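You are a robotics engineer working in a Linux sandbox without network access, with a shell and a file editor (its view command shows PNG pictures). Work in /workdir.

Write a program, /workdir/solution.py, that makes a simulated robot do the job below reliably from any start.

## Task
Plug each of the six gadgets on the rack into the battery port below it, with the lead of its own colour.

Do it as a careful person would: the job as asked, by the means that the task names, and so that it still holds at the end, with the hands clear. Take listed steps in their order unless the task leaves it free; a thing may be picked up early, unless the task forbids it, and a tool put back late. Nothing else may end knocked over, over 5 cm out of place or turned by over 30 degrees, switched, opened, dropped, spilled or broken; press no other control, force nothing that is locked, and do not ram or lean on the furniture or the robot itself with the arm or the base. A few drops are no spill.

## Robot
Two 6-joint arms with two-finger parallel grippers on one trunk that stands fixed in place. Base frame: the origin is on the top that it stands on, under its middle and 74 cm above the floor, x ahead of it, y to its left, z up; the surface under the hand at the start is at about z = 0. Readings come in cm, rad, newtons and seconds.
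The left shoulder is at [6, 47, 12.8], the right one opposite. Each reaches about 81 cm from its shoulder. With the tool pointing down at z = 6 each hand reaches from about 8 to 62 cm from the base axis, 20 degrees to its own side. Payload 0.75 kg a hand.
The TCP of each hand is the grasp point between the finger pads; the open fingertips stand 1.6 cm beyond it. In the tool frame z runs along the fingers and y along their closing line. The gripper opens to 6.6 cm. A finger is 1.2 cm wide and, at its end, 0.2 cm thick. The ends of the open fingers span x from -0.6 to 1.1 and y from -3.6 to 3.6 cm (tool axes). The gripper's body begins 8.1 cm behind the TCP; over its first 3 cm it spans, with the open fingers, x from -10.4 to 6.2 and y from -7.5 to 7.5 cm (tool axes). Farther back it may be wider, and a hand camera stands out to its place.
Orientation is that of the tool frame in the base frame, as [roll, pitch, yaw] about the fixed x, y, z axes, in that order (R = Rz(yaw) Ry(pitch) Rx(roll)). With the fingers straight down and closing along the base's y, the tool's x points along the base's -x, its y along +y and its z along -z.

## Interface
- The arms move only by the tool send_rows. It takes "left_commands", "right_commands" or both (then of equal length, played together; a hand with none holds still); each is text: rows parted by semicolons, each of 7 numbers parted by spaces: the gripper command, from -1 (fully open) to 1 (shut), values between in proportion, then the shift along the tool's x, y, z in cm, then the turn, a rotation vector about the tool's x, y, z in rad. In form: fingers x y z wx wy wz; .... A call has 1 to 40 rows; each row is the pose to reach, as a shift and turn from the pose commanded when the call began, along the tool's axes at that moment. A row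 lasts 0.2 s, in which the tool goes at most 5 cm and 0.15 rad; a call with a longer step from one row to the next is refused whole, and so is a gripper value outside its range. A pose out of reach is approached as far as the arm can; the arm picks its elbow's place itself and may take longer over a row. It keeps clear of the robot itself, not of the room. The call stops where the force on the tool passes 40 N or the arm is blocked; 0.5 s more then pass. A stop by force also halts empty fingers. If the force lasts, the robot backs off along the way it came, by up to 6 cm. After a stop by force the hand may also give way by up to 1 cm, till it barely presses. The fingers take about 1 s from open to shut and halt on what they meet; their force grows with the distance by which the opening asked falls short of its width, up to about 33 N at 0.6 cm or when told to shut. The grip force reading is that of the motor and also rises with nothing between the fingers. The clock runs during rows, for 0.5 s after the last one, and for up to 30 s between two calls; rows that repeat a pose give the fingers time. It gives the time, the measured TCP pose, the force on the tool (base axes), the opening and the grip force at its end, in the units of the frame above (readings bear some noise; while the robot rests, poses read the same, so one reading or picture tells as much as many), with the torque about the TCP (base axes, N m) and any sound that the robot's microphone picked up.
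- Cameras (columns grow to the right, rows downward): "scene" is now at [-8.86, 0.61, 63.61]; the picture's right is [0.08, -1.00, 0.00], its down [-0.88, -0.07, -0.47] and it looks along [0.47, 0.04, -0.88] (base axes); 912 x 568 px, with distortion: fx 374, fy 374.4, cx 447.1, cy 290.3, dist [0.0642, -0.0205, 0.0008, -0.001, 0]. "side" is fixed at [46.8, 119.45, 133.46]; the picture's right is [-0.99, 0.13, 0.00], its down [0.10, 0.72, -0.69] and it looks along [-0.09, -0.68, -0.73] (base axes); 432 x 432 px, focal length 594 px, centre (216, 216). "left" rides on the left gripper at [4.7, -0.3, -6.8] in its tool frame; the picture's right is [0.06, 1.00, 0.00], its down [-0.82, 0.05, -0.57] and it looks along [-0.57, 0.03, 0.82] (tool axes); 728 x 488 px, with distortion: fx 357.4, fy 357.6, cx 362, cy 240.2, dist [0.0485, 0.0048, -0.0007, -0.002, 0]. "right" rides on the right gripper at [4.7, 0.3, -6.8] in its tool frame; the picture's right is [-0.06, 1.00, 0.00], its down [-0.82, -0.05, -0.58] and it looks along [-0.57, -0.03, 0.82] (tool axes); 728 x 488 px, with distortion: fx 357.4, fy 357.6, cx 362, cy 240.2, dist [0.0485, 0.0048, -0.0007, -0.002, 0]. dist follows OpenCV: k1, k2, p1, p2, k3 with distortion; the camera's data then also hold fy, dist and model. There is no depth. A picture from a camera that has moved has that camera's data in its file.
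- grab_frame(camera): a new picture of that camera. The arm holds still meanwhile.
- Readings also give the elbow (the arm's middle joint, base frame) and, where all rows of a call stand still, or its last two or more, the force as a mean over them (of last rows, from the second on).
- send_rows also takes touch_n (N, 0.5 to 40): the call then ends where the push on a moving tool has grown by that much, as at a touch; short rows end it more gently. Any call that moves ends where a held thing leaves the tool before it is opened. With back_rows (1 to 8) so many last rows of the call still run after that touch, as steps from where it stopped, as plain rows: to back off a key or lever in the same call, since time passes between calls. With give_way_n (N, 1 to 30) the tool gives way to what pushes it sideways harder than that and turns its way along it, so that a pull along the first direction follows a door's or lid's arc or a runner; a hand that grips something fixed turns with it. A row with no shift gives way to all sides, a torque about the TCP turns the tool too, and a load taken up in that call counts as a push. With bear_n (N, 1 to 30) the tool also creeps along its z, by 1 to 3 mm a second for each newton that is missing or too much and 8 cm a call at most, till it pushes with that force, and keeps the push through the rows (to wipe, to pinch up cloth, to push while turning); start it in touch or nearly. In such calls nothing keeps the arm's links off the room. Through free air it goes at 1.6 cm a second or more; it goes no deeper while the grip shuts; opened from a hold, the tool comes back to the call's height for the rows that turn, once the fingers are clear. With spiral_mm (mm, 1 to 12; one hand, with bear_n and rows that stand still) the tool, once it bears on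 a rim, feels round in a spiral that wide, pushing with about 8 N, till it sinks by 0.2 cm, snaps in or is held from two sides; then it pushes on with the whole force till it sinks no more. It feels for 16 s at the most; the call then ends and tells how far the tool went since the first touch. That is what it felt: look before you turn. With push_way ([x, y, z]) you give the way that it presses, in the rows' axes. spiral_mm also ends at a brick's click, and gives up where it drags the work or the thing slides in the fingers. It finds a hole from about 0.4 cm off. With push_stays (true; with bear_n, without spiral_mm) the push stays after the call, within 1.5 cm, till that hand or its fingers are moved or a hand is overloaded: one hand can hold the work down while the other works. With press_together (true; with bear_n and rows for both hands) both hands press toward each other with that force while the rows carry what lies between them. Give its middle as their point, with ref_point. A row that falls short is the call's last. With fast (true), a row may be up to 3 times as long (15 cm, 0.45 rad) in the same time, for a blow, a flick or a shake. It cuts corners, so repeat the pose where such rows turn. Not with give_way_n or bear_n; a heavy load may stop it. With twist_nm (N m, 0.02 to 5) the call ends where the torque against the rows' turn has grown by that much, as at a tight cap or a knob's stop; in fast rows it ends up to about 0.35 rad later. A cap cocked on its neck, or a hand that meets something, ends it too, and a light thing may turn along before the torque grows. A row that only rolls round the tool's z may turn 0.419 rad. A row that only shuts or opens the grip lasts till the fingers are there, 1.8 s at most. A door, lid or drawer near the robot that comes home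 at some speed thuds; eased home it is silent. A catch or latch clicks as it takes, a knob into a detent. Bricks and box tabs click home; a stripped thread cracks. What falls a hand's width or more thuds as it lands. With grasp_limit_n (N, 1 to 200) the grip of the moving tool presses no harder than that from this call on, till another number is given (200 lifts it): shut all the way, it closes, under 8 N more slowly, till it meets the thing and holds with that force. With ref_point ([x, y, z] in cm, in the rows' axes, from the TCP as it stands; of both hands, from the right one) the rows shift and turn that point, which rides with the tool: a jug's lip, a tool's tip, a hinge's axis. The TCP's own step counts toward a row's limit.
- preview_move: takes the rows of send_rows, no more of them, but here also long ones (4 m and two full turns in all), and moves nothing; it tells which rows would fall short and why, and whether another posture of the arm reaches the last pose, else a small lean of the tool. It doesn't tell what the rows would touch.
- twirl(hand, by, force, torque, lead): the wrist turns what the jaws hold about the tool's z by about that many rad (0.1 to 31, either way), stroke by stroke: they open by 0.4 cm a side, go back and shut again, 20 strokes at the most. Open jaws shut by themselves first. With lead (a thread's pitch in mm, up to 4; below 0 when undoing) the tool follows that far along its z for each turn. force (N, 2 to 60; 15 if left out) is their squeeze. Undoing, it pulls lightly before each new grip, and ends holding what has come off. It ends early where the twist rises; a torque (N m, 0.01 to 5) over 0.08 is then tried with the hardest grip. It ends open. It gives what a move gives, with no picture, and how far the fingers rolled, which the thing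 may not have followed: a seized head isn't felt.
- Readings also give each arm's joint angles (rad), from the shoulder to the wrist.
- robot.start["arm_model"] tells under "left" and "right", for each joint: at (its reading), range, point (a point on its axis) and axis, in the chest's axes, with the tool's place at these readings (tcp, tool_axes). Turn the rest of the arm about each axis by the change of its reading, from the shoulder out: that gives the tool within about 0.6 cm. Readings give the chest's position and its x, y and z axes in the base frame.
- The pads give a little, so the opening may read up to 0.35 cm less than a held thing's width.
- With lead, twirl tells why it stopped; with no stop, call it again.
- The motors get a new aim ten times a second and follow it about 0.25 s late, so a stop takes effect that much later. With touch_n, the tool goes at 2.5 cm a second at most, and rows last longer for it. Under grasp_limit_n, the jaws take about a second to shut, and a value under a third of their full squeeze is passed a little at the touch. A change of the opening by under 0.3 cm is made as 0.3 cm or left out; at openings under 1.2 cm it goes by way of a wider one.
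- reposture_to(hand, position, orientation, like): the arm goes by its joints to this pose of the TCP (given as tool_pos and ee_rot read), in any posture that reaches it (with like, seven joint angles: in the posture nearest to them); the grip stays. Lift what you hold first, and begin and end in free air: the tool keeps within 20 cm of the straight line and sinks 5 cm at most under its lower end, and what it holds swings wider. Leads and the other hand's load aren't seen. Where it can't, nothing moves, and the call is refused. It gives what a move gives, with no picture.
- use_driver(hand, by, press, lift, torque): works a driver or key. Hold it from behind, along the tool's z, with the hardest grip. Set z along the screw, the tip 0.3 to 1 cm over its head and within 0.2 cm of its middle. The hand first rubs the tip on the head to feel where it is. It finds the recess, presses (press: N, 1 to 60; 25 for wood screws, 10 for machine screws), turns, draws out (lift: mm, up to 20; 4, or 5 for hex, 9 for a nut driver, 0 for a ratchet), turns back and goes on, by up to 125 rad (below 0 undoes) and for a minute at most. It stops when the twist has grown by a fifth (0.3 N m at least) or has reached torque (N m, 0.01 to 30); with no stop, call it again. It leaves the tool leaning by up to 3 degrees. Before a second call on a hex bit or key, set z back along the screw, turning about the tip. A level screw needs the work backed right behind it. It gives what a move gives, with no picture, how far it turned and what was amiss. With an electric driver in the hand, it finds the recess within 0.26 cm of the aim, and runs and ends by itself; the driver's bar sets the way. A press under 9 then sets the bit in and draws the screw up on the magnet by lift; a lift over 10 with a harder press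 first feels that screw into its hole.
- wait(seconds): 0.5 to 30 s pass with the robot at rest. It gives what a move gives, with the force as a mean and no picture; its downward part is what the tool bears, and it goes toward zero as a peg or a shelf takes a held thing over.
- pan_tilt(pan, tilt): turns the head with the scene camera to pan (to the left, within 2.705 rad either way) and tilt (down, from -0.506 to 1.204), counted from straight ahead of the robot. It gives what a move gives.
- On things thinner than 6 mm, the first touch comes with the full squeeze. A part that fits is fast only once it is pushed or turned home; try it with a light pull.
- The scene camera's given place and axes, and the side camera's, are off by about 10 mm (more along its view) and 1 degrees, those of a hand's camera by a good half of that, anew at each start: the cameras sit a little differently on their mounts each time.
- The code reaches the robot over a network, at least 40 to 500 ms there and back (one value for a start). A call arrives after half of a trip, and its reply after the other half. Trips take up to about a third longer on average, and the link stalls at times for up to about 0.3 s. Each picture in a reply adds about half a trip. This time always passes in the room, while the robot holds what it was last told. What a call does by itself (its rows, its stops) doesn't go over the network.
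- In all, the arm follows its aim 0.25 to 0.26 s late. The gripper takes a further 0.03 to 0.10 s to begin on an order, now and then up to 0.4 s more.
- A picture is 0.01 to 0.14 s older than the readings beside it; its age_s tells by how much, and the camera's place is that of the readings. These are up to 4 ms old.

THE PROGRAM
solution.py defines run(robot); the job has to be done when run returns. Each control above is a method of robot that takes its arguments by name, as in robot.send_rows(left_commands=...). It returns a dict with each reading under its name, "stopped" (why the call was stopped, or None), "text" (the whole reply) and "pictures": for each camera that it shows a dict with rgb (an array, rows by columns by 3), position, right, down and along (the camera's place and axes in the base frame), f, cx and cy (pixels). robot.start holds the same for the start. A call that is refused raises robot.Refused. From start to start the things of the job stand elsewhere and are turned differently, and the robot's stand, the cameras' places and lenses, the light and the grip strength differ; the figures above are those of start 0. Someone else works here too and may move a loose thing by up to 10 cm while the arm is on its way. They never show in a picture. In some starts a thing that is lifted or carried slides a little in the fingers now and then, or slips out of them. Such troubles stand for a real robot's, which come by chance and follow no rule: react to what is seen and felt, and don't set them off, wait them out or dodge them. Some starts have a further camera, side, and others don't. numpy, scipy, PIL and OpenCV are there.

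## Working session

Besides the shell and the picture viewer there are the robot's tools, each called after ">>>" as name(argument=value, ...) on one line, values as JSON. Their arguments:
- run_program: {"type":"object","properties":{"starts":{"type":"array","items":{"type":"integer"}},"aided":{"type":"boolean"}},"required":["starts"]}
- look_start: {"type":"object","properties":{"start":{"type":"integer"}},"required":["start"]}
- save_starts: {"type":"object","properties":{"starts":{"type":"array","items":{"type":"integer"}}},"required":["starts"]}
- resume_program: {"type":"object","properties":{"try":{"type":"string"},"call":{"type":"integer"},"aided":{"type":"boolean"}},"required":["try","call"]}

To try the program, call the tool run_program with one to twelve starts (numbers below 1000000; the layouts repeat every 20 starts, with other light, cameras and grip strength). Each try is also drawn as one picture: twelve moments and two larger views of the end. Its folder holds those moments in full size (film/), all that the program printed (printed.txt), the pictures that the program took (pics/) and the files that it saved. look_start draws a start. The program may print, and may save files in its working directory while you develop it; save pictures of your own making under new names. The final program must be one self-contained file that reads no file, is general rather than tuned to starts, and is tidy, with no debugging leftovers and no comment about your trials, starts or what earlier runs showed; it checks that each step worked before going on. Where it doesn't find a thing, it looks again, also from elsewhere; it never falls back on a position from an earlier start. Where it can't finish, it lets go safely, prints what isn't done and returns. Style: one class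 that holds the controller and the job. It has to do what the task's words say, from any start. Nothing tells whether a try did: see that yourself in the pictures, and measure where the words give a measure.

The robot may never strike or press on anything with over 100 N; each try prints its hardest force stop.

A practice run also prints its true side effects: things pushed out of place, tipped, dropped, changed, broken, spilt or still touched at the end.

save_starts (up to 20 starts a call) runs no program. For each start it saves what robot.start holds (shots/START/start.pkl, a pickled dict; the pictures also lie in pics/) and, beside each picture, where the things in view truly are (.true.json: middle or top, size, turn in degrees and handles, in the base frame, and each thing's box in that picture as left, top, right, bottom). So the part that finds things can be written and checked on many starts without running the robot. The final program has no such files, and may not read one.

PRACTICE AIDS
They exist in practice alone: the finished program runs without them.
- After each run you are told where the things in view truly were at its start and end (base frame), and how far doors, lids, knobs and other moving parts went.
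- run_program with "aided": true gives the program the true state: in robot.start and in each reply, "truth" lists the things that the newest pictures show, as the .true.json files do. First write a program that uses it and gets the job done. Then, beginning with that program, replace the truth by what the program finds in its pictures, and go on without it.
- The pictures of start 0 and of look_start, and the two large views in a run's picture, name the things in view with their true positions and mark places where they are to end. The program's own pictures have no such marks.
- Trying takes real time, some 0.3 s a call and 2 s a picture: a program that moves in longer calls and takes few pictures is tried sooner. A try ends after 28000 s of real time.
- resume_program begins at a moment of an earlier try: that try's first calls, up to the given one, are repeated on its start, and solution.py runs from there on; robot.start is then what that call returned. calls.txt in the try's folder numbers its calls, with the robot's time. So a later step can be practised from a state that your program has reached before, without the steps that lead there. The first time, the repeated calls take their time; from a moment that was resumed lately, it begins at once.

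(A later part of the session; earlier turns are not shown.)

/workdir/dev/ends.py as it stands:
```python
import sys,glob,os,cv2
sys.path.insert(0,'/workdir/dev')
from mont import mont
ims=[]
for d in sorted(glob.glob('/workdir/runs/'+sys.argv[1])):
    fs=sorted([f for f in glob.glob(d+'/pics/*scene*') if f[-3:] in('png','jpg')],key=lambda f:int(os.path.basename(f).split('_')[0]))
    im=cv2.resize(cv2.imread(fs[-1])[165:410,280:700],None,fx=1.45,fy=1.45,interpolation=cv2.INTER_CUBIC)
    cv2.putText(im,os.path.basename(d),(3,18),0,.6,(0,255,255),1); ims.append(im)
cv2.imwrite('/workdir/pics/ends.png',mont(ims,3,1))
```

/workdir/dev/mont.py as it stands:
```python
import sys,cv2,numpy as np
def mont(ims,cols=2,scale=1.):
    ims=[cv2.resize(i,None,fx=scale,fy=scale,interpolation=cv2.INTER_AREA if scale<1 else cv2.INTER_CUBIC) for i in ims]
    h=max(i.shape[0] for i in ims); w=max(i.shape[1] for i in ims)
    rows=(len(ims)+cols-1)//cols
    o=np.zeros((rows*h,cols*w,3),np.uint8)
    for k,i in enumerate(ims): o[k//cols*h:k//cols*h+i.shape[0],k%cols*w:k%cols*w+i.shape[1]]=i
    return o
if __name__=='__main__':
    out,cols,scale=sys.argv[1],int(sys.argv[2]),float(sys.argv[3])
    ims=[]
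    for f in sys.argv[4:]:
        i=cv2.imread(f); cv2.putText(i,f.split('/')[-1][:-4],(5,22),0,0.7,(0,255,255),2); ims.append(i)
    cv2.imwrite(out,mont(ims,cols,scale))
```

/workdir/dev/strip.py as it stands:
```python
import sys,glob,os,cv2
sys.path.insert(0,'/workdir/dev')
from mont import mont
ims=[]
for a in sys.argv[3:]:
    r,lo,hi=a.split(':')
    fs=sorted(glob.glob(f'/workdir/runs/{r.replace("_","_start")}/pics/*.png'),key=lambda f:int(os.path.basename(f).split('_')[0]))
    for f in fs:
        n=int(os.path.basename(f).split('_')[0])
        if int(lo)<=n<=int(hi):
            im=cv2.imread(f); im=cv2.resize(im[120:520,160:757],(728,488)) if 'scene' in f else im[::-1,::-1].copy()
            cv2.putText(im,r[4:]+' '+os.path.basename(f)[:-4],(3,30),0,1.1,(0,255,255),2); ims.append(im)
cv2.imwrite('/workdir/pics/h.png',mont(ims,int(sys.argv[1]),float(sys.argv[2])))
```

>>> run_program(starts=[496189,514700,900393,284656,205595,610874,871810,240631,749068,450097,114744,945361])

```text
start 496189: the program ran to its end; ended at 959 s after 439 calls; force stops 0; side effects: none; picture: runs/044_start496189/film.png
truly, at the start (base frame, cm): orange lead middle [33.6, 27.0, 0.9]; orange wide plug middle [47.3, 28.4, 1.2], turned -89.0 degrees; orange round plug middle [39.8, 25.4, 1.2], turned -89.0 degrees; red lead middle [31.5, -37.1, 0.9]; red wide plug middle [45.2, -36.1, 1.2], turned -90.0 degrees; red narrow plug middle [37.5, -38.8, 1.2], turned -90.0 degrees; blue lead middle [33.3, 39.2, 0.9]; blue wide plug middle [47.0, 40.6, 1.2], turned -89.0 degrees; blue narrow plug middle [39.4, 37.6, 1.2], turned -89.0 degrees; white lead middle [31.4, -43.1, 0.9]; white wide plug middle [45.2, -42.2, 1.2], turned -90.0 degrees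; white narrow plug middle [37.4, -44.9, 1.2], turned -90.0 degrees; green lead middle [33.5, 33.1, 0.9]; green wide plug middle [47.2, 34.5, 1.2], turned -89.0 degrees; green narrow plug middle [39.5, 31.5, 1.2], turned -89.0 degrees; yellow lead middle [31.5, -31.0, 0.9]
truly, at the end (base frame, cm): orange lead middle [24.1, 11.6, 4.2]; orange wide plug middle [30.4, 15.2, 3.0], turned -86.0 degrees; orange round plug middle [34.2, 15.5, 8.8], turned -84.0 degrees; red lead middle [24.5, 5.5, 3.6]; red wide plug middle [30.9, 8.9, 3.0], turned -87.0 degrees; red narrow plug middle [34.6, 9.1, 7.9], turned -82.0 degrees; blue lead middle [25.5, -2.4, 3.7]; blue wide plug middle [31.5, 1.3, 3.0], turned -88.0 degrees; blue narrow plug middle [35.3, 1.5, 7.9], turned -82.0 degrees; white lead middle [26.1, -9.7, 4.0]; white wide plug middle [32.3, -6.0, 3.0], turned -87.0 degrees; white narrow plug middle [36.0, -5.9, 8.1], turned -82.0 degrees; green lead middle [26.8, -16.7, 3.6]; green wide plug middle [33.0, -13.3, 3.0], turned -87.0 degrees; green narrow plug middle [36.7, -13.2, 7.9], turned -83.0 degrees; yellow lead middle [27.5, -24.1, 4.1]
All six gadgets are plugged in.

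start 514700: the program ran to its end; ended at 855 s after 462 calls; force stops 0; side effects: none; picture: runs/044_start514700/film.png
truly, at the start (base frame, cm): orange lead middle [32.2, 26.7, 0.9]; orange wide plug middle [45.9, 27.8, 1.2], turned -90.0 degrees; orange round plug middle [38.4, 25.0, 1.2], turned -90.0 degrees; red lead middle [34.2, -36.7, 0.9]; red wide plug middle [47.9, -35.6, 1.2], turned -90.0 degrees; red narrow plug middle [40.2, -38.4, 1.2], turned -90.0 degrees; blue lead middle [32.2, 38.9, 0.9]; blue wide plug middle [46.0, 40.0, 1.2], turned -90.0 degrees; blue narrow plug middle [38.2, 37.2, 1.2], turned -90.0 degrees; white lead middle [34.2, -42.7, 0.9]; white wide plug middle [47.9, -41.7, 1.2], turned -90.0 degrees; white narrow plug middle [40.2, -44.5, 1.2], turned -90.0 degrees; green lead middle [32.2, 32.9, 0.9]; green wide plug middle [46.0, 33.9, 1.2], turned -90.0 degrees; green narrow plug middle [38.2, 31.1, 1.2], turned -90.0 degrees; yellow lead middle [34.2, -30.6, 0.9]
truly, at the end (base frame, cm): orange lead middle [27.9, 15.2, 4.3]; orange wide plug middle [34.5, 18.0, 3.0], turned -93.0 degrees; orange round plug middle [38.4, 17.8, 8.8], turned -91.0 degrees; red lead middle [27.5, 9.1, 3.6]; red wide plug middle [34.2, 11.7, 3.0], turned -96.0 degrees; red narrow plug middle [38.0, 11.3, 7.9], turned -87.0 degrees; blue lead middle [27.4, 1.1, 3.7]; blue wide plug middle [34.1, 4.0, 3.0], turned -93.0 degrees; blue narrow plug middle [37.7, 3.7, 7.9], turned -88.0 degrees; white lead middle [27.2, -6.1, 4.0]; white wide plug middle [33.8, -3.3, 3.0], turned -93.0 degrees; white narrow plug middle [37.5, -3.6, 8.1], turned -90.0 degrees; green lead middle [27.1, -13.4, 3.5]; green wide plug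 middle [33.6, -10.5, 3.0], turned -96.0 degrees; green narrow plug middle [37.3, -11.0, 7.9], turned -88.0 degrees; yellow lead middle [26.7, -20.6, 4.1]
All six gadgets are plugged in.

start 900393: the program ran to its end; ended at 857 s after 462 calls; force stops 0; side effects: none; picture: runs/044_start900393/film.png
truly, at the start (base frame, cm): orange lead middle [35.1, 21.4, 0.9]; orange wide plug middle [48.3, 25.4, 1.2], turned -78.0 degrees; orange round plug middle [41.5, 21.0, 1.2], turned -78.0 degrees; red lead middle [34.0, -42.4, 0.9]; red wide plug middle [47.7, -40.8, 1.2], turned -88.0 degrees; red narrow plug middle [40.1, -43.9, 1.2], turned -88.0 degrees; blue lead middle [32.5, 33.3, 0.9]; blue wide plug middle [45.7, 37.3, 1.2], turned -78.0 degrees; blue narrow plug middle [38.7, 32.9, 1.2], turned -78.0 degrees; white lead middle [34.3, -48.4, 0.9]; white wide plug middle [47.9, -46.9, 1.2], turned -88.0 degrees; white narrow plug middle [40.3, -50.0, 1.2], turned -88.0 degrees; green lead middle [33.8, 27.4, 0.9]; green wide plug middle [47.0, 31.3, 1.2], turned -78.0 degrees; green narrow plug middle [40.0, 27.0, 1.2], turned -78.0 degrees; yellow lead middle [33.8, -36.3, 0.9]
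truly, at the end (base frame, cm): orange lead middle [27.9, 7.0, 4.7]; orange wide plug middle [34.4, 10.0, 3.0], turned -90.0 degrees; orange round plug middle [38.4, 10.2, 8.9], turned -89.0 degrees; red lead middle [28.1, 0.7, 3.7]; red wide plug middle [34.6, 3.7, 3.0], turned -92.0 degrees; red narrow plug middle [38.4, 3.6, 7.9], turned -88.0 degrees; blue lead middle [28.4, -7.0, 3.5]; blue wide plug middle [34.9, -4.0, 3.0], turned -90.0 degrees; blue narrow plug middle [38.6, -4.1, 7.9], turned -85.0 degrees; white lead middle [28.7, -14.5, 3.8]; white wide plug middle [35.1, -11.2, 3.0], turned -92.0 degrees; white narrow plug middle [38.8, -11.5, 8.1], turned -83.0 degrees; green lead middle [29.0, -22.0, 3.6]; green wide plug middle [35.3, -18.6, 3.0], turned -90.0 degrees; green narrow plug middle [39.0, -18.7, 7.9], turned -86.0 degrees; yellow lead middle [29.1, -29.1, 4.1]
All six gadgets are plugged in.

start 284656: the program ran to its end; ended at 973 s after 454 calls; force stops 0; side effects: none; picture: runs/044_start284656/film.png
truly, at the start (base frame, cm): orange lead middle [35.8, 28.0, 0.9]; orange wide plug middle [49.3, 30.8, 1.2], turned -83.0 degrees; orange round plug middle [42.1, 27.1, 1.2], turned -83.0 degrees; red lead middle [34.5, -36.8, 0.9]; red wide plug middle [48.2, -35.3, 1.2], turned -89.0 degrees; red narrow plug middle [40.6, -38.3, 1.2], turned -88.0 degrees; blue lead middle [34.2, 40.1, 0.9]; blue wide plug middle [47.7, 42.9, 1.2], turned -83.0 degrees; blue narrow plug middle [40.4, 39.1, 1.2], turned -83.0 degrees; white lead middle [34.7, -42.8, 0.9]; white wide plug middle [48.4, -41.4, 1.2], turned -89.0 degrees; white narrow plug middle [40.7, -44.4, 1.2], turned -88.0 degrees; green lead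 middle [35.0, 34.1, 0.9]; green wide plug middle [48.5, 36.9, 1.2], turned -83.0 degrees; green narrow plug middle [41.2, 33.1, 1.2], turned -83.0 degrees; yellow lead middle [34.4, -30.7, 0.9]
truly, at the end (base frame, cm): orange lead middle [27.9, 13.6, 4.3]; orange wide plug middle [34.4, 16.6, 3.0], turned -89.0 degrees; orange round plug middle [38.2, 16.8, 8.8], turned -89.0 degrees; red lead middle [27.9, 7.4, 3.7]; red wide plug middle [34.5, 10.3, 3.0], turned -92.0 degrees; red narrow plug middle [38.2, 10.3, 7.9], turned -86.0 degrees; blue lead middle [28.2, -0.5, 3.8]; blue wide plug middle [34.8, 2.6, 3.0], turned -89.0 degrees; blue narrow plug middle [38.4, 2.6, 7.9], turned -86.0 degrees; white lead middle [28.4, -7.8, 4.0]; white wide plug middle [34.9, -4.6, 3.0], turned -91.0 degrees; white narrow plug middle [38.6, -4.8, 8.1], turned -86.0 degrees; green lead middle [28.7, -15.0, 3.6]; green wide plug middle [35.1, -11.9, 3.0], turned -91.0 degrees; green narrow plug middle [38.8, -12.0, 7.9], turned -86.0 degrees; yellow lead middle [28.8, -22.4, 4.2]
All six gadgets are plugged in.

start 205595: the program ran to its end; ended at 924 s after 460 calls; force stops 0; side effects: none; picture: runs/044_start205595/film.png
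truly, at the start (base frame, cm): orange lead middle [26.9, 18.5, 0.9]; orange wide plug middle [40.6, 19.4, 1.2], turned -91.0 degrees; orange round plug middle [33.0, 16.7, 1.2], turned -91.0 degrees; red lead middle [26.0, -47.1, 0.9]; red wide plug middle [39.7, -46.5, 1.2], turned -92.0 degrees; red narrow plug middle [31.9, -49.0, 1.2], turned -92.0 degrees; blue lead middle [27.0, 30.7, 0.9]; blue wide plug middle [40.8, 31.6, 1.2], turned -91.0 degrees; blue narrow plug middle [33.0, 28.9, 1.2], turned -91.0 degrees; white lead middle [25.7, -53.1, 0.9]; white wide plug middle [39.5, -52.6, 1.2], turned -92.0 degrees; white narrow plug middle [31.7, -55.1, 1.2], turned -92.0 degrees; green lead middle [27.0, 24.7, 0.9]; green wide plug middle [40.7, 25.5, 1.2], turned -91.0 degrees; green narrow plug middle [32.9, 22.8, 1.2], turned -91.0 degrees; yellow lead middle [26.2, -41.0, 0.9]
truly, at the end (base frame, cm): orange lead middle [23.2, 5.4, 4.3]; orange wide plug middle [30.0, 7.8, 3.0], turned -97.0 degrees; orange round plug middle [33.9, 7.3, 8.9], turned -96.0 degrees; red lead middle [22.5, -0.8, 3.7]; red wide plug middle [29.3, 1.5, 3.0], turned -98.0 degrees; red narrow plug middle [33.1, 1.0, 7.9], turned -95.0 degrees; blue lead middle [21.7, -8.1, 3.7]; blue wide plug middle [28.5, -6.0, 3.0], turned -100.0 degrees; blue narrow plug middle [32.3, -6.7, 7.9], turned -95.0 degrees; white lead middle [21.0, -15.7, 4.1]; white wide plug middle [27.8, -13.4, 3.0], turned -97.0 degrees; white narrow plug middle [31.5, -14.0, 8.1], turned -94.0 degrees; green lead middle [20.6, -23.1, 3.1]; green wide plug middle [27.0, -20.7, 3.0], turned -98.0 degrees; green narrow plug middle [30.7, -21.3, 7.9], turned -93.0 degrees; yellow lead middle [19.5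, -30.1, 4.2]
All six gadgets are plugged in.

start 610874: the program ran to its end; ended at 896 s after 442 calls; force stops 0; side effects: none; picture: runs/044_start610874/film.png
truly, at the start (base frame, cm): orange lead middle [34.3, 27.4, 0.9]; orange wide plug middle [48.0, 28.6, 1.2], turned -90.0 degrees; orange round plug middle [40.5, 25.7, 1.2], turned -89.0 degrees; red lead middle [35.5, -35.9, 0.9]; red wide plug middle [49.2, -35.7, 1.2], turned -94.0 degrees; red narrow plug middle [41.3, -38.0, 1.2], turned -94.0 degrees; blue lead middle [34.2, 39.6, 0.9]; blue wide plug middle [47.9, 40.8, 1.2], turned -90.0 degrees; blue narrow plug middle [40.2, 37.9, 1.2], turned -89.0 degrees; white lead middle [35.1, -41.9, 0.9]; white wide plug middle [48.8, -41.8, 1.2], turned -94.0 degrees; white narrow plug middle [40.9, -44.1, 1.2], turned -94.0 degrees; green lead middle [34.2, 33.6, 0.9]; green wide plug middle [48.0, 34.7, 1.2], turned -90.0 degrees; green narrow plug middle [40.3, 31.8, 1.2], turned -89.0 degrees; yellow lead middle [35.9, -29.8, 0.9]
truly, at the end (base frame, cm): orange lead middle [25.4, 13.4, 4.3]; orange wide plug middle [31.7, 16.6, 3.0], turned -89.0 degrees; orange round plug middle [35.7, 16.7, 8.8], turned -87.0 degrees; red lead middle [25.5, 7.2, 3.7]; red wide plug middle [32.0, 10.2, 3.0], turned -92.0 degrees; red narrow plug middle [35.8, 10.3, 7.9], turned -85.0 degrees; blue lead middle [26.0, -0.5, 3.8]; blue wide plug middle [32.4, 2.6, 3.0], turned -90.0 degrees; blue narrow plug middle [36.1, 2.7, 7.9], turned -85.0 degrees; white lead middle [26.3, -7.9, 4.0]; white wide plug middle [32.7, -4.6, 3.0], turned -92.0 degrees; white narrow plug middle [36.5, -4.8, 8.1], turned -84.0 degrees; green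 lead middle [26.7, -15.0, 3.6]; green wide plug middle [33.1, -12.0, 3.0], turned -91.0 degrees; green narrow plug middle [36.8, -12.1, 7.9], turned -85.0 degrees; yellow lead middle [27.1, -22.5, 4.1]
All six gadgets are plugged in.

start 871810: the program ran to its end; ended at 850 s after 455 calls; force stops 0; side effects: none; picture: runs/044_start871810/film.png
truly, at the start (base frame, cm): orange lead middle [31.5, 27.2, 0.9]; orange wide plug middle [45.2, 28.8, 1.2], turned -88.0 degrees; orange round plug middle [37.7, 25.7, 1.2], turned -88.0 degrees; red lead middle [35.5, -37.3, 0.9]; red wide plug middle [49.2, -36.6, 1.2], turned -92.0 degrees; red narrow plug middle [41.4, -39.2, 1.2], turned -91.0 degrees; blue lead middle [31.0, 39.4, 0.9]; blue wide plug middle [44.7, 41.0, 1.2], turned -88.0 degrees; blue narrow plug middle [37.1, 37.9, 1.2], turned -88.0 degrees; white lead middle [35.3, -43.4, 0.9]; white wide plug middle [49.1, -42.7, 1.2], turned -92.0 degrees; white narrow plug middle [41.3, -45.3, 1.2], turned -91.0 degrees; green lead middle [31.2, 33.3, 0.9]; green wide plug middle [44.9, 34.9, 1.2], turned -88.0 degrees; green narrow plug middle [37.3, 31.8, 1.2], turned -88.0 degrees; yellow lead middle [35.6, -31.2, 0.9]
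truly, at the end (base frame, cm): orange lead middle [22.2, 12.3, 4.4]; orange wide plug middle [28.5, 15.9, 3.0], turned -86.0 degrees; orange round plug middle [32.4, 16.1, 8.9], turned -84.0 degrees; red lead middle [22.6, 6.2, 3.7]; red wide plug middle [29.0, 9.5, 3.0], turned -87.0 degrees; red narrow plug middle [32.8, 9.7, 7.9], turned -82.0 degrees; blue lead middle [23.4, -1.4, 3.8]; blue wide plug middle [29.8, 1.9, 3.0], turned -86.0 degrees; blue narrow plug middle [33.5, 2.1, 7.9], turned -83.0 degrees; white lead middle [24.2, -9.0, 3.8]; white wide plug middle [30.3, -5.3, 3.0], turned -89.0 degrees; white narrow plug middle [34.1, -5.4, 8.1], turned -76.0 degrees; green lead middle [24.8, -16.0, 3.5]; green wide plug middle [31.1, -12.6, 3.0], turned -86.0 degrees; green narrow plug middle [34.8, -12.6, 7.9], turned -81.0 degrees; yellow lead middle [25.5, -23.5, 4.2]
All six gadgets are plugged in.

start 240631: the program ran to its end; ended at 819 s after 453 calls; force stops 0; side effects: none; picture: runs/044_start240631/film.png
truly, at the start (base frame, cm): orange lead middle [26.1, 24.1, 0.9]; orange wide plug middle [39.9, 24.0, 1.2], turned -95.0 degrees; orange round plug middle [32.1, 21.9, 1.2], turned -95.0 degrees; red lead middle [29.8, -41.0, 0.9]; red wide plug middle [43.5, -39.7, 1.2], turned -89.0 degrees; red narrow plug middle [35.8, -42.7, 1.2], turned -89.0 degrees; blue lead middle [27.1, 36.3, 0.9]; blue wide plug middle [40.9, 36.2, 1.2], turned -95.0 degrees; blue narrow plug middle [33.0, 34.0, 1.2], turned -95.0 degrees; white lead middle [29.9, -47.1, 0.9]; white wide plug middle [43.6, -45.8, 1.2], turned -89.0 degrees; white narrow plug middle [35.9, -48.8, 1.2], turned -89.0 degrees; green lead middle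 [26.6, 30.3, 0.9]; green wide plug middle [40.4, 30.1, 1.2], turned -95.0 degrees; green narrow plug middle [32.5, 28.0, 1.2], turned -95.0 degrees; yellow lead middle [29.7, -35.0, 0.9]
truly, at the end (base frame, cm): orange lead middle [18.5, 10.3, 4.3]; orange wide plug middle [25.2, 12.9, 3.0], turned -95.0 degrees; orange round plug middle [29.1, 12.5, 8.8], turned -94.0 degrees; red lead middle [18.0, 4.2, 3.8]; red wide plug middle [24.8, 6.5, 3.0], turned -96.0 degrees; red narrow plug middle [28.5, 6.2, 7.9], turned -93.0 degrees; blue lead middle [17.5, -3.5, 3.7]; blue wide plug middle [24.3, -1.1, 3.0], turned -96.0 degrees; blue narrow plug middle [27.9, -1.4, 7.9], turned -92.0 degrees; white lead middle [17.4, -11.3, 3.6]; white wide plug middle [23.7, -8.3, 3.0], turned -98.0 degrees; white narrow plug middle [27.4, -8.9, 8.1], turned -92.0 degrees; green lead middle [17.0, -18.4, 2.9]; green wide plug middle [23.2, -15.7, 3.0], turned -96.0 degrees; green narrow plug middle [26.9, -16.1, 7.9], turned -92.0 degrees; yellow lead middle [15.9, -25.4, 4.2]
green wide plug: it has slid in the fingers
All six gadgets are plugged in.

start 749068: the program ran to its end; ended at 897 s after 470 calls; force stops 0; side effects: none; picture: runs/044_start749068/film.png
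truly, at the start (base frame, cm): orange lead middle [33.6, 28.3, 0.9]; orange wide plug middle [47.3, 29.8, 1.2], turned -88.0 degrees; orange round plug middle [39.8, 26.8, 1.2], turned -88.0 degrees; red lead middle [33.4, -36.8, 0.9]; red wide plug middle [47.0, -34.4, 1.2], turned -85.0 degrees; red narrow plug middle [39.6, -37.9, 1.2], turned -85.0 degrees; blue lead middle [33.2, 40.6, 0.9]; blue wide plug middle [47.0, 42.0, 1.2], turned -88.0 degrees; blue narrow plug middle [39.3, 39.0, 1.2], turned -88.0 degrees; white lead middle [34.0, -42.8, 0.9]; white wide plug middle [47.6, -40.5, 1.2], turned -85.0 degrees; white narrow plug middle [40.1, -44.0, 1.2], turned -85.0 degrees; green lead middle [33.4, 34.5, 0.9]; green wide plug middle [47.1, 35.9, 1.2], turned -88.0 degrees; green narrow plug middle [39.5, 32.9, 1.2], turned -88.0 degrees; yellow lead middle [32.8, -30.7, 0.9]
truly, at the end (base frame, cm): orange lead middle [25.0, 13.0, 4.3]; orange wide plug middle [31.4, 16.2, 3.0], turned -90.0 degrees; orange round plug middle [35.3, 16.3, 8.8], turned -87.0 degrees; red lead middle [25.1, 6.9, 3.7]; red wide plug middle [31.7, 9.8, 3.0], turned -92.0 degrees; red narrow plug middle [35.4, 9.9, 7.9], turned -86.0 degrees; blue lead middle [25.7, -1.0, 3.8]; blue wide plug middle [32.1, 2.1, 3.0], turned -88.0 degrees; blue narrow plug middle [35.8, 2.3, 7.9], turned -87.0 degrees; white lead middle [26.0, -8.5, 4.0]; white wide plug middle [32.4, -5.1, 3.0], turned -89.0 degrees; white narrow plug middle [36.1, -5.2, 8.1], turned -84.0 degrees; green lead middle [26.3, -15.5, 3.7]; green wide plug middle [32.7, -12.4, 3.0], turned -90.0 degrees; green narrow plug middle [36.4, -12.5, 7.9], turned -84.0 degrees; yellow lead middle [26.6, -22.8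, 4.2]
All six gadgets are plugged in.

start 450097: the program ran to its end; ended at 904 s after 464 calls; force stops 0; side effects: none; picture: runs/044_start450097/film.png
truly, at the start (base frame, cm): orange lead middle [33.6, 23.1, 0.9]; orange wide plug middle [47.4, 23.0, 1.2], turned -95.0 degrees; orange round plug middle [39.6, 20.8, 1.2], turned -95.0 degrees; red lead middle [34.0, -41.0, 0.9]; red wide plug middle [47.7, -39.6, 1.2], turned -89.0 degrees; red narrow plug middle [40.0, -42.6, 1.2], turned -89.0 degrees; blue lead middle [34.7, 35.3, 0.9]; blue wide plug middle [48.4, 35.1, 1.2], turned -95.0 degrees; blue narrow plug middle [40.5, 33.0, 1.2], turned -95.0 degrees; white lead middle [34.1, -47.1, 0.9]; white wide plug middle [47.8, -45.7, 1.2], turned -89.0 degrees; white narrow plug middle [40.1, -48.7, 1.2], turned -89.0 degrees; green lead middle [34.2, 29.2, 0.9]; green wide plug middle [47.9, 29.1, 1.2], turned -95.0 degrees; green narrow plug middle [40.0, 26.9, 1.2], turned -95.0 degrees; yellow lead middle [33.8, -35.0, 0.9]
truly, at the end (base frame, cm): orange lead middle [27.5, 7.5, 4.2]; orange wide plug middle [33.9, 10.8, 3.0], turned -88.0 degrees; orange round plug middle [37.7, 10.9, 8.8], turned -86.0 degrees; red lead middle [27.7, 1.3, 3.7]; red wide plug middle [34.1, 4.5, 3.0], turned -89.0 degrees; red narrow plug middle [37.9, 4.6, 7.9], turned -85.0 degrees; blue lead middle [28.4, -6.6, 3.6]; blue wide plug middle [34.6, -3.2, 3.0], turned -88.0 degrees; blue narrow plug middle [38.3, -3.1, 7.9], turned -84.0 degrees; white lead middle [28.6, -13.7, 4.0]; white wide plug middle [35.0, -10.4, 3.0], turned -90.0 degrees; white narrow plug middle [38.7, -10.5, 8.1], turned -84.0 degrees; green lead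 middle [29.2, -21.1, 3.6]; green wide plug middle [35.4, -17.7, 3.0], turned -90.0 degrees; green narrow plug middle [39.2, -17.7, 7.9], turned -84.0 degrees; yellow lead middle [29.4, -28.2, 4.2]
All six gadgets are plugged in.

start 114744: the program ran to its end; ended at 809 s after 443 calls; force stops 0; side effects: none; picture: runs/044_start114744/film.png
truly, at the start (base frame, cm): orange lead middle [29.0, 28.5, 0.9]; orange wide plug middle [42.7, 29.8, 1.2], turned -89.0 degrees; orange round plug middle [35.2, 26.9, 1.2], turned -89.0 degrees; red lead middle [26.9, -36.9, 0.9]; red wide plug middle [40.6, -35.4, 1.2], turned -88.0 degrees; red narrow plug middle [33.0, -38.4, 1.2], turned -88.0 degrees; blue lead middle [28.8, 40.7, 0.9]; blue wide plug middle [42.5, 42.0, 1.2], turned -89.0 degrees; blue narrow plug middle [34.9, 39.1, 1.2], turned -89.0 degrees; white lead middle [27.1, -43.0, 0.9]; white wide plug middle [40.8, -41.5, 1.2], turned -88.0 degrees; white narrow plug middle [33.2, -44.5, 1.2], turned -88.0 degrees; green lead middle [28.9, 34.6, 0.9]; green wide plug middle [42.6, 35.9, 1.2], turned -89.0 degrees; green narrow plug middle [35.0, 33.0, 1.2], turned -89.0 degrees; yellow lead middle [26.7, -30.8, 0.9]
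truly, at the end (base frame, cm): orange lead middle [23.0, 12.5, 4.4]; orange wide plug middle [29.6, 15.4, 3.0], turned -92.0 degrees; orange round plug middle [33.4, 15.3, 8.9], turned -90.0 degrees; red lead middle [22.8, 6.2, 3.7]; red wide plug middle [29.5, 9.0, 3.0], turned -92.0 degrees; red narrow plug middle [33.2, 8.8, 7.9], turned -89.0 degrees; blue lead middle [22.8, -1.4, 3.8]; blue wide plug middle [29.4, 1.4, 3.0], turned -94.0 degrees; blue narrow plug middle [33.2, 1.2, 7.9], turned -89.0 degrees; white lead middle [22.9, -8.9, 3.8]; white wide plug middle [29.2, -5.8, 3.0], turned -95.0 degrees; white narrow plug middle [33.1, -6.2, 8.1], turned -89.0 degrees; green lead middle [22.9, -16.0, 3.2]; green wide plug middle [29.3, -13.2, 3.0], turned -93.0 degrees; green narrow plug middle [33.0, -13.5, 7.9], turned -88.0 degrees; yellow lead middle [22.7, -23.5, 4.2]
All six gadgets are plugged in.

start 945361: the program ran to its end; ended at 820 s after 451 calls; force stops 0; side effects: none; picture: runs/044_start945361/film.png
truly, at the start (base frame, cm): orange lead middle [25.0, 34.4, 0.9]; orange wide plug middle [38.7, 33.4, 1.2], turned -99.0 degrees; orange round plug middle [30.8, 31.8, 1.2], turned -99.0 degrees; red lead middle [25.8, -32.0, 0.9]; red wide plug middle [39.5, -30.3, 1.2], turned -87.0 degrees; red narrow plug middle [31.9, -33.4, 1.2], turned -87.0 degrees; blue lead middle [26.8, 46.5, 0.9]; blue wide plug middle [40.6, 45.5, 1.2], turned -99.0 degrees; blue narrow plug middle [32.5, 43.9, 1.2], turned -99.0 degrees; white lead middle [26.1, -38.0, 0.9]; white wide plug middle [39.8, -36.4, 1.2], turned -87.0 degrees; white narrow plug middle [32.2, -39.5, 1.2], turned -87.0 degrees; green lead middle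 [25.9, 40.5, 0.9]; green wide plug middle [39.6, 39.4, 1.2], turned -99.0 degrees; green narrow plug middle [31.6, 37.8, 1.2], turned -99.0 degrees; yellow lead middle [25.5, -25.9, 0.9]
truly, at the end (base frame, cm): orange lead middle [23.4, 18.3, 4.3]; orange wide plug middle [29.9, 21.3, 3.0], turned -91.0 degrees; orange round plug middle [33.8, 21.2, 8.8], turned -90.0 degrees; red lead middle [23.2, 12.3, 3.7]; red wide plug middle [29.8, 15.0, 3.0], turned -95.0 degrees; red narrow plug middle [33.6, 14.9, 7.9], turned -88.0 degrees; blue lead middle [23.3, 4.6, 3.8]; blue wide plug middle [29.8, 7.3, 3.0], turned -93.0 degrees; blue narrow plug middle [33.6, 7.2, 7.9], turned -88.0 degrees; white lead middle [23.4, -3.0, 4.0]; white wide plug middle [29.9, 0.0, 3.0], turned -94.0 degrees; white narrow plug middle [33.6, -0.3, 8.1], turned -87.0 degrees; green lead middle [23.5, -10.7, 3.5]; green wide plug middle [29.9, -7.3, 3.0], turned -92.0 degrees; green narrow plug middle [33.5, -7.7, 7.9], turned -82.0 degrees; yellow lead middle [23.3, -17.5, 4.1]
All six gadgets are plugged in.
```

```bash
cd /workdir && python3 dev/ends.py '044*'; python3 dev/strip.py 7 0.36 044_240631:150:235
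```

```text
(no output)
```

View /workdir/pics/ends.png

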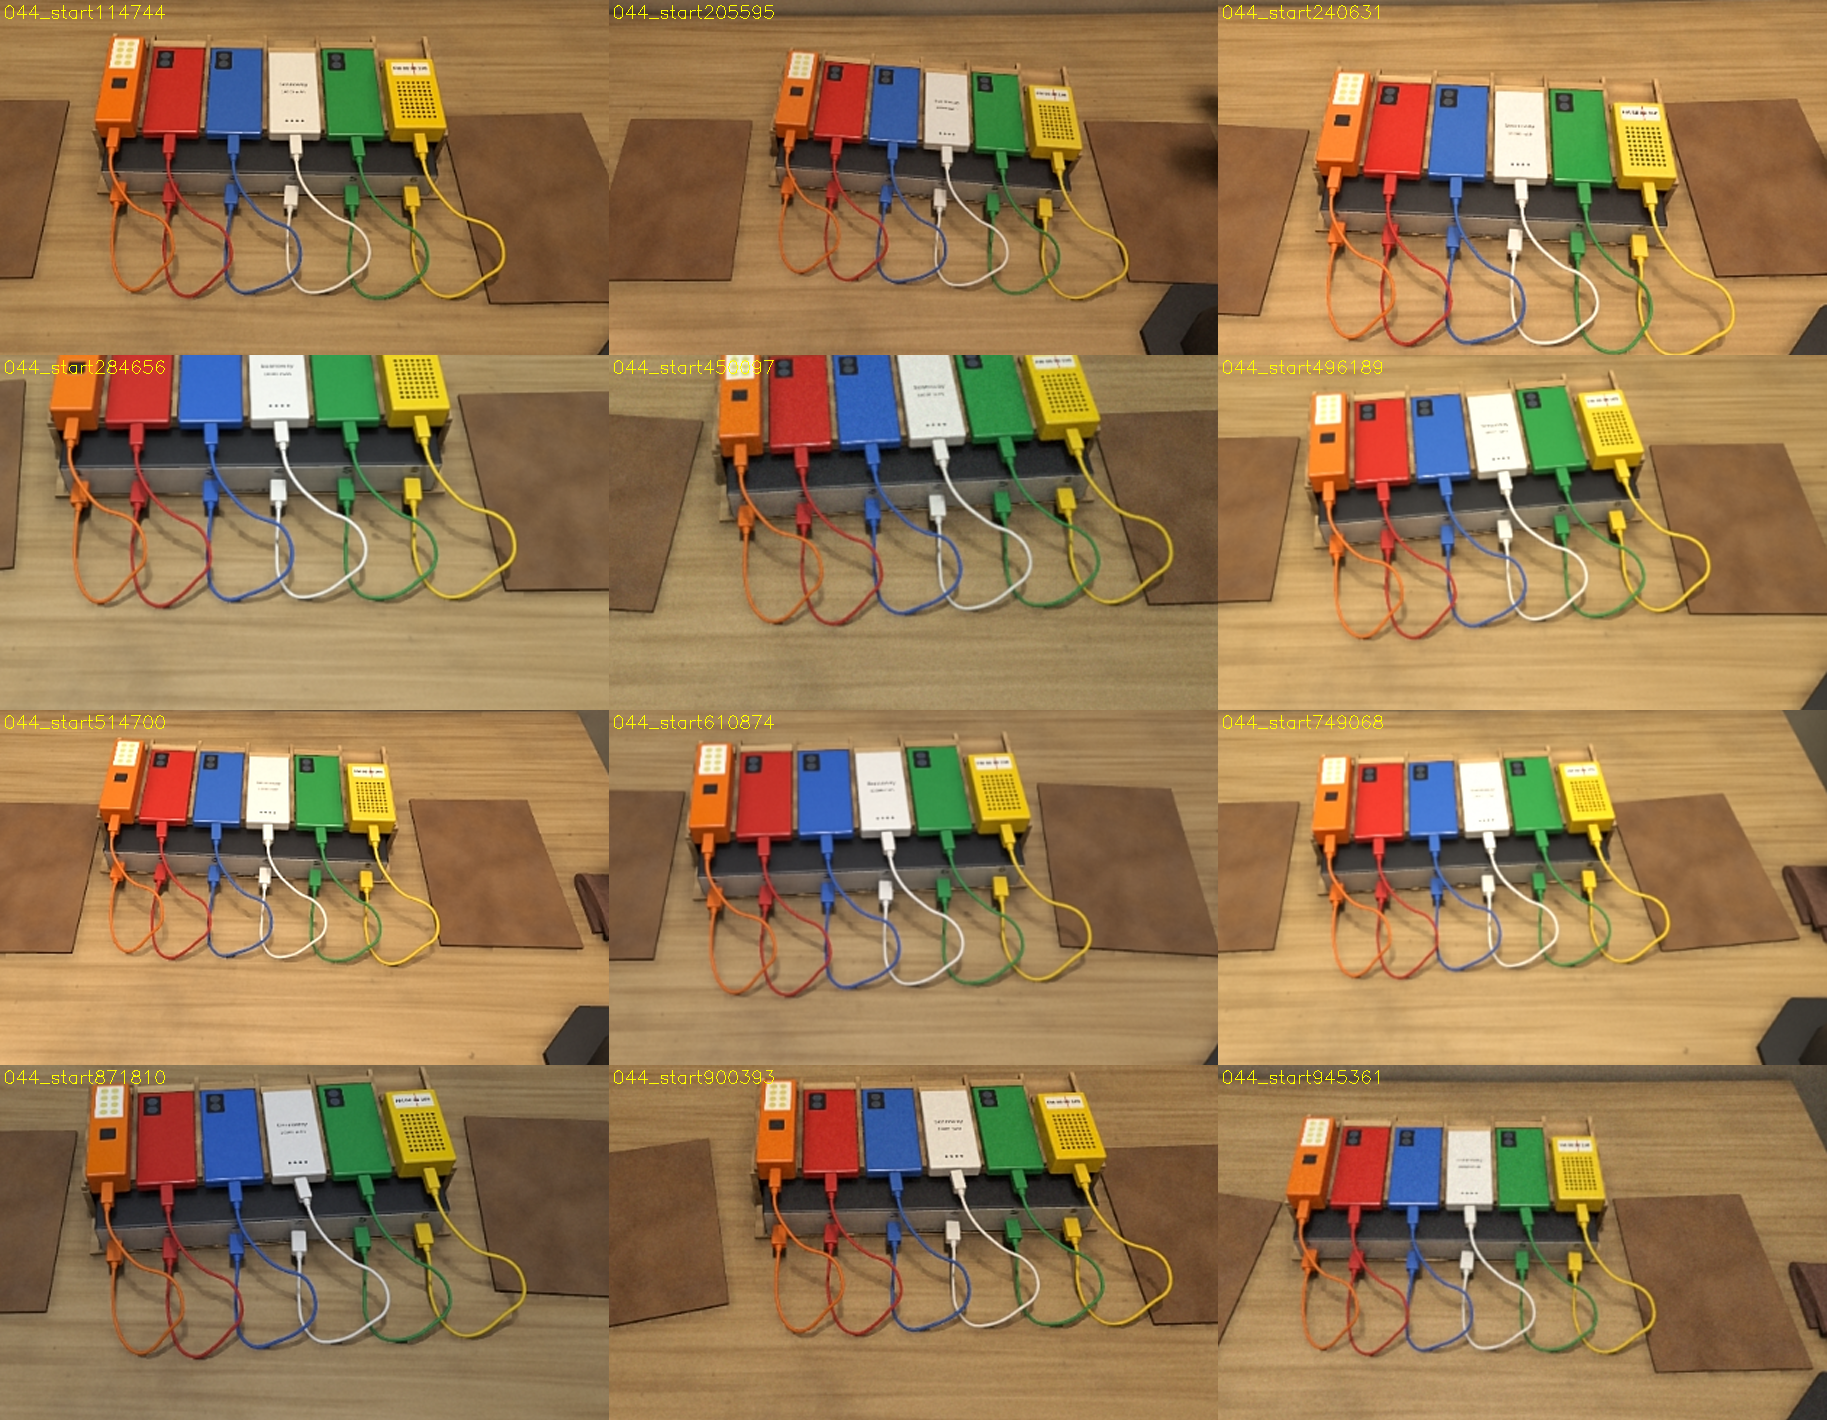

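View /workdir/pics/h.png

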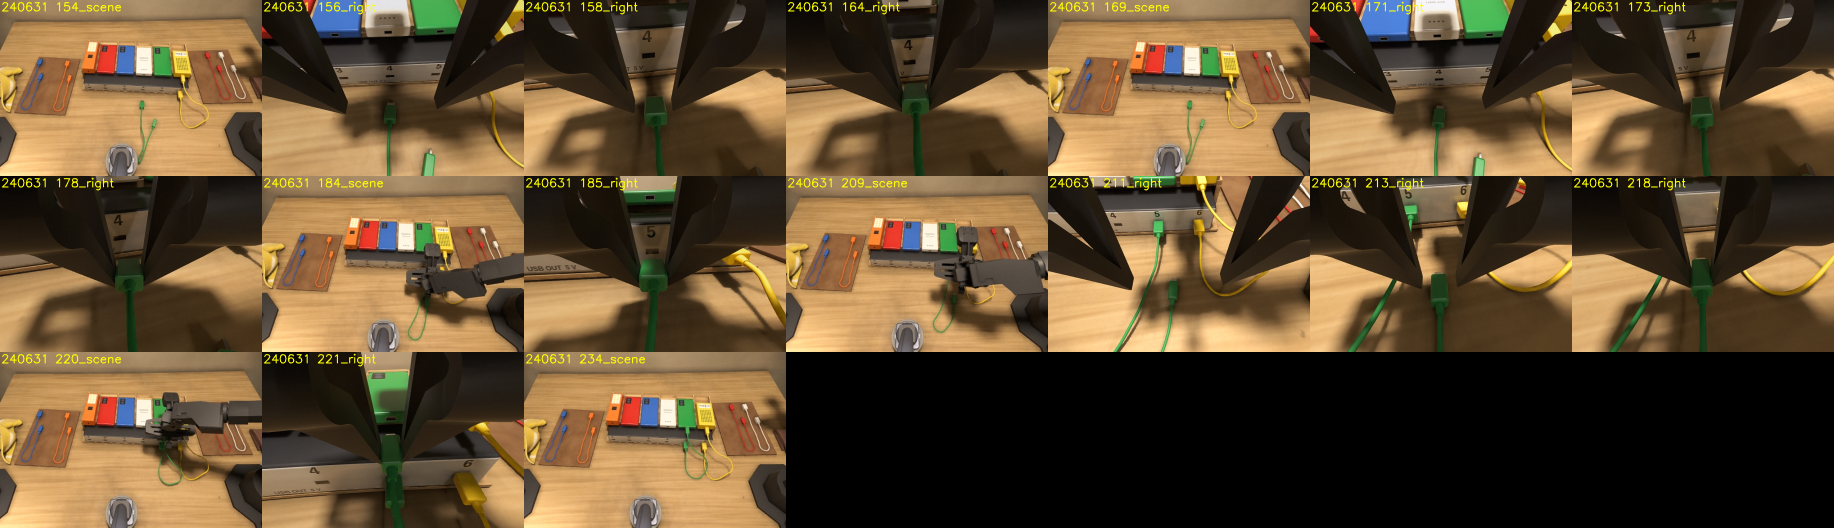

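```bash
cd /workdir && python3 -c "
import cv2,numpy as np
ims=[cv2.resize(np.clip(cv2.imread(f'runs/044_start240631/pics/{n}_right.png')[::-1,::-1][170:400,250:470]*2.,0,255).astype('uint8'),None,fx=2,fy=2) for n in (164,178,185)]
cv2.imwrite('pics/g.png',np.hstack(ims))"
```

```text
(no output)
```

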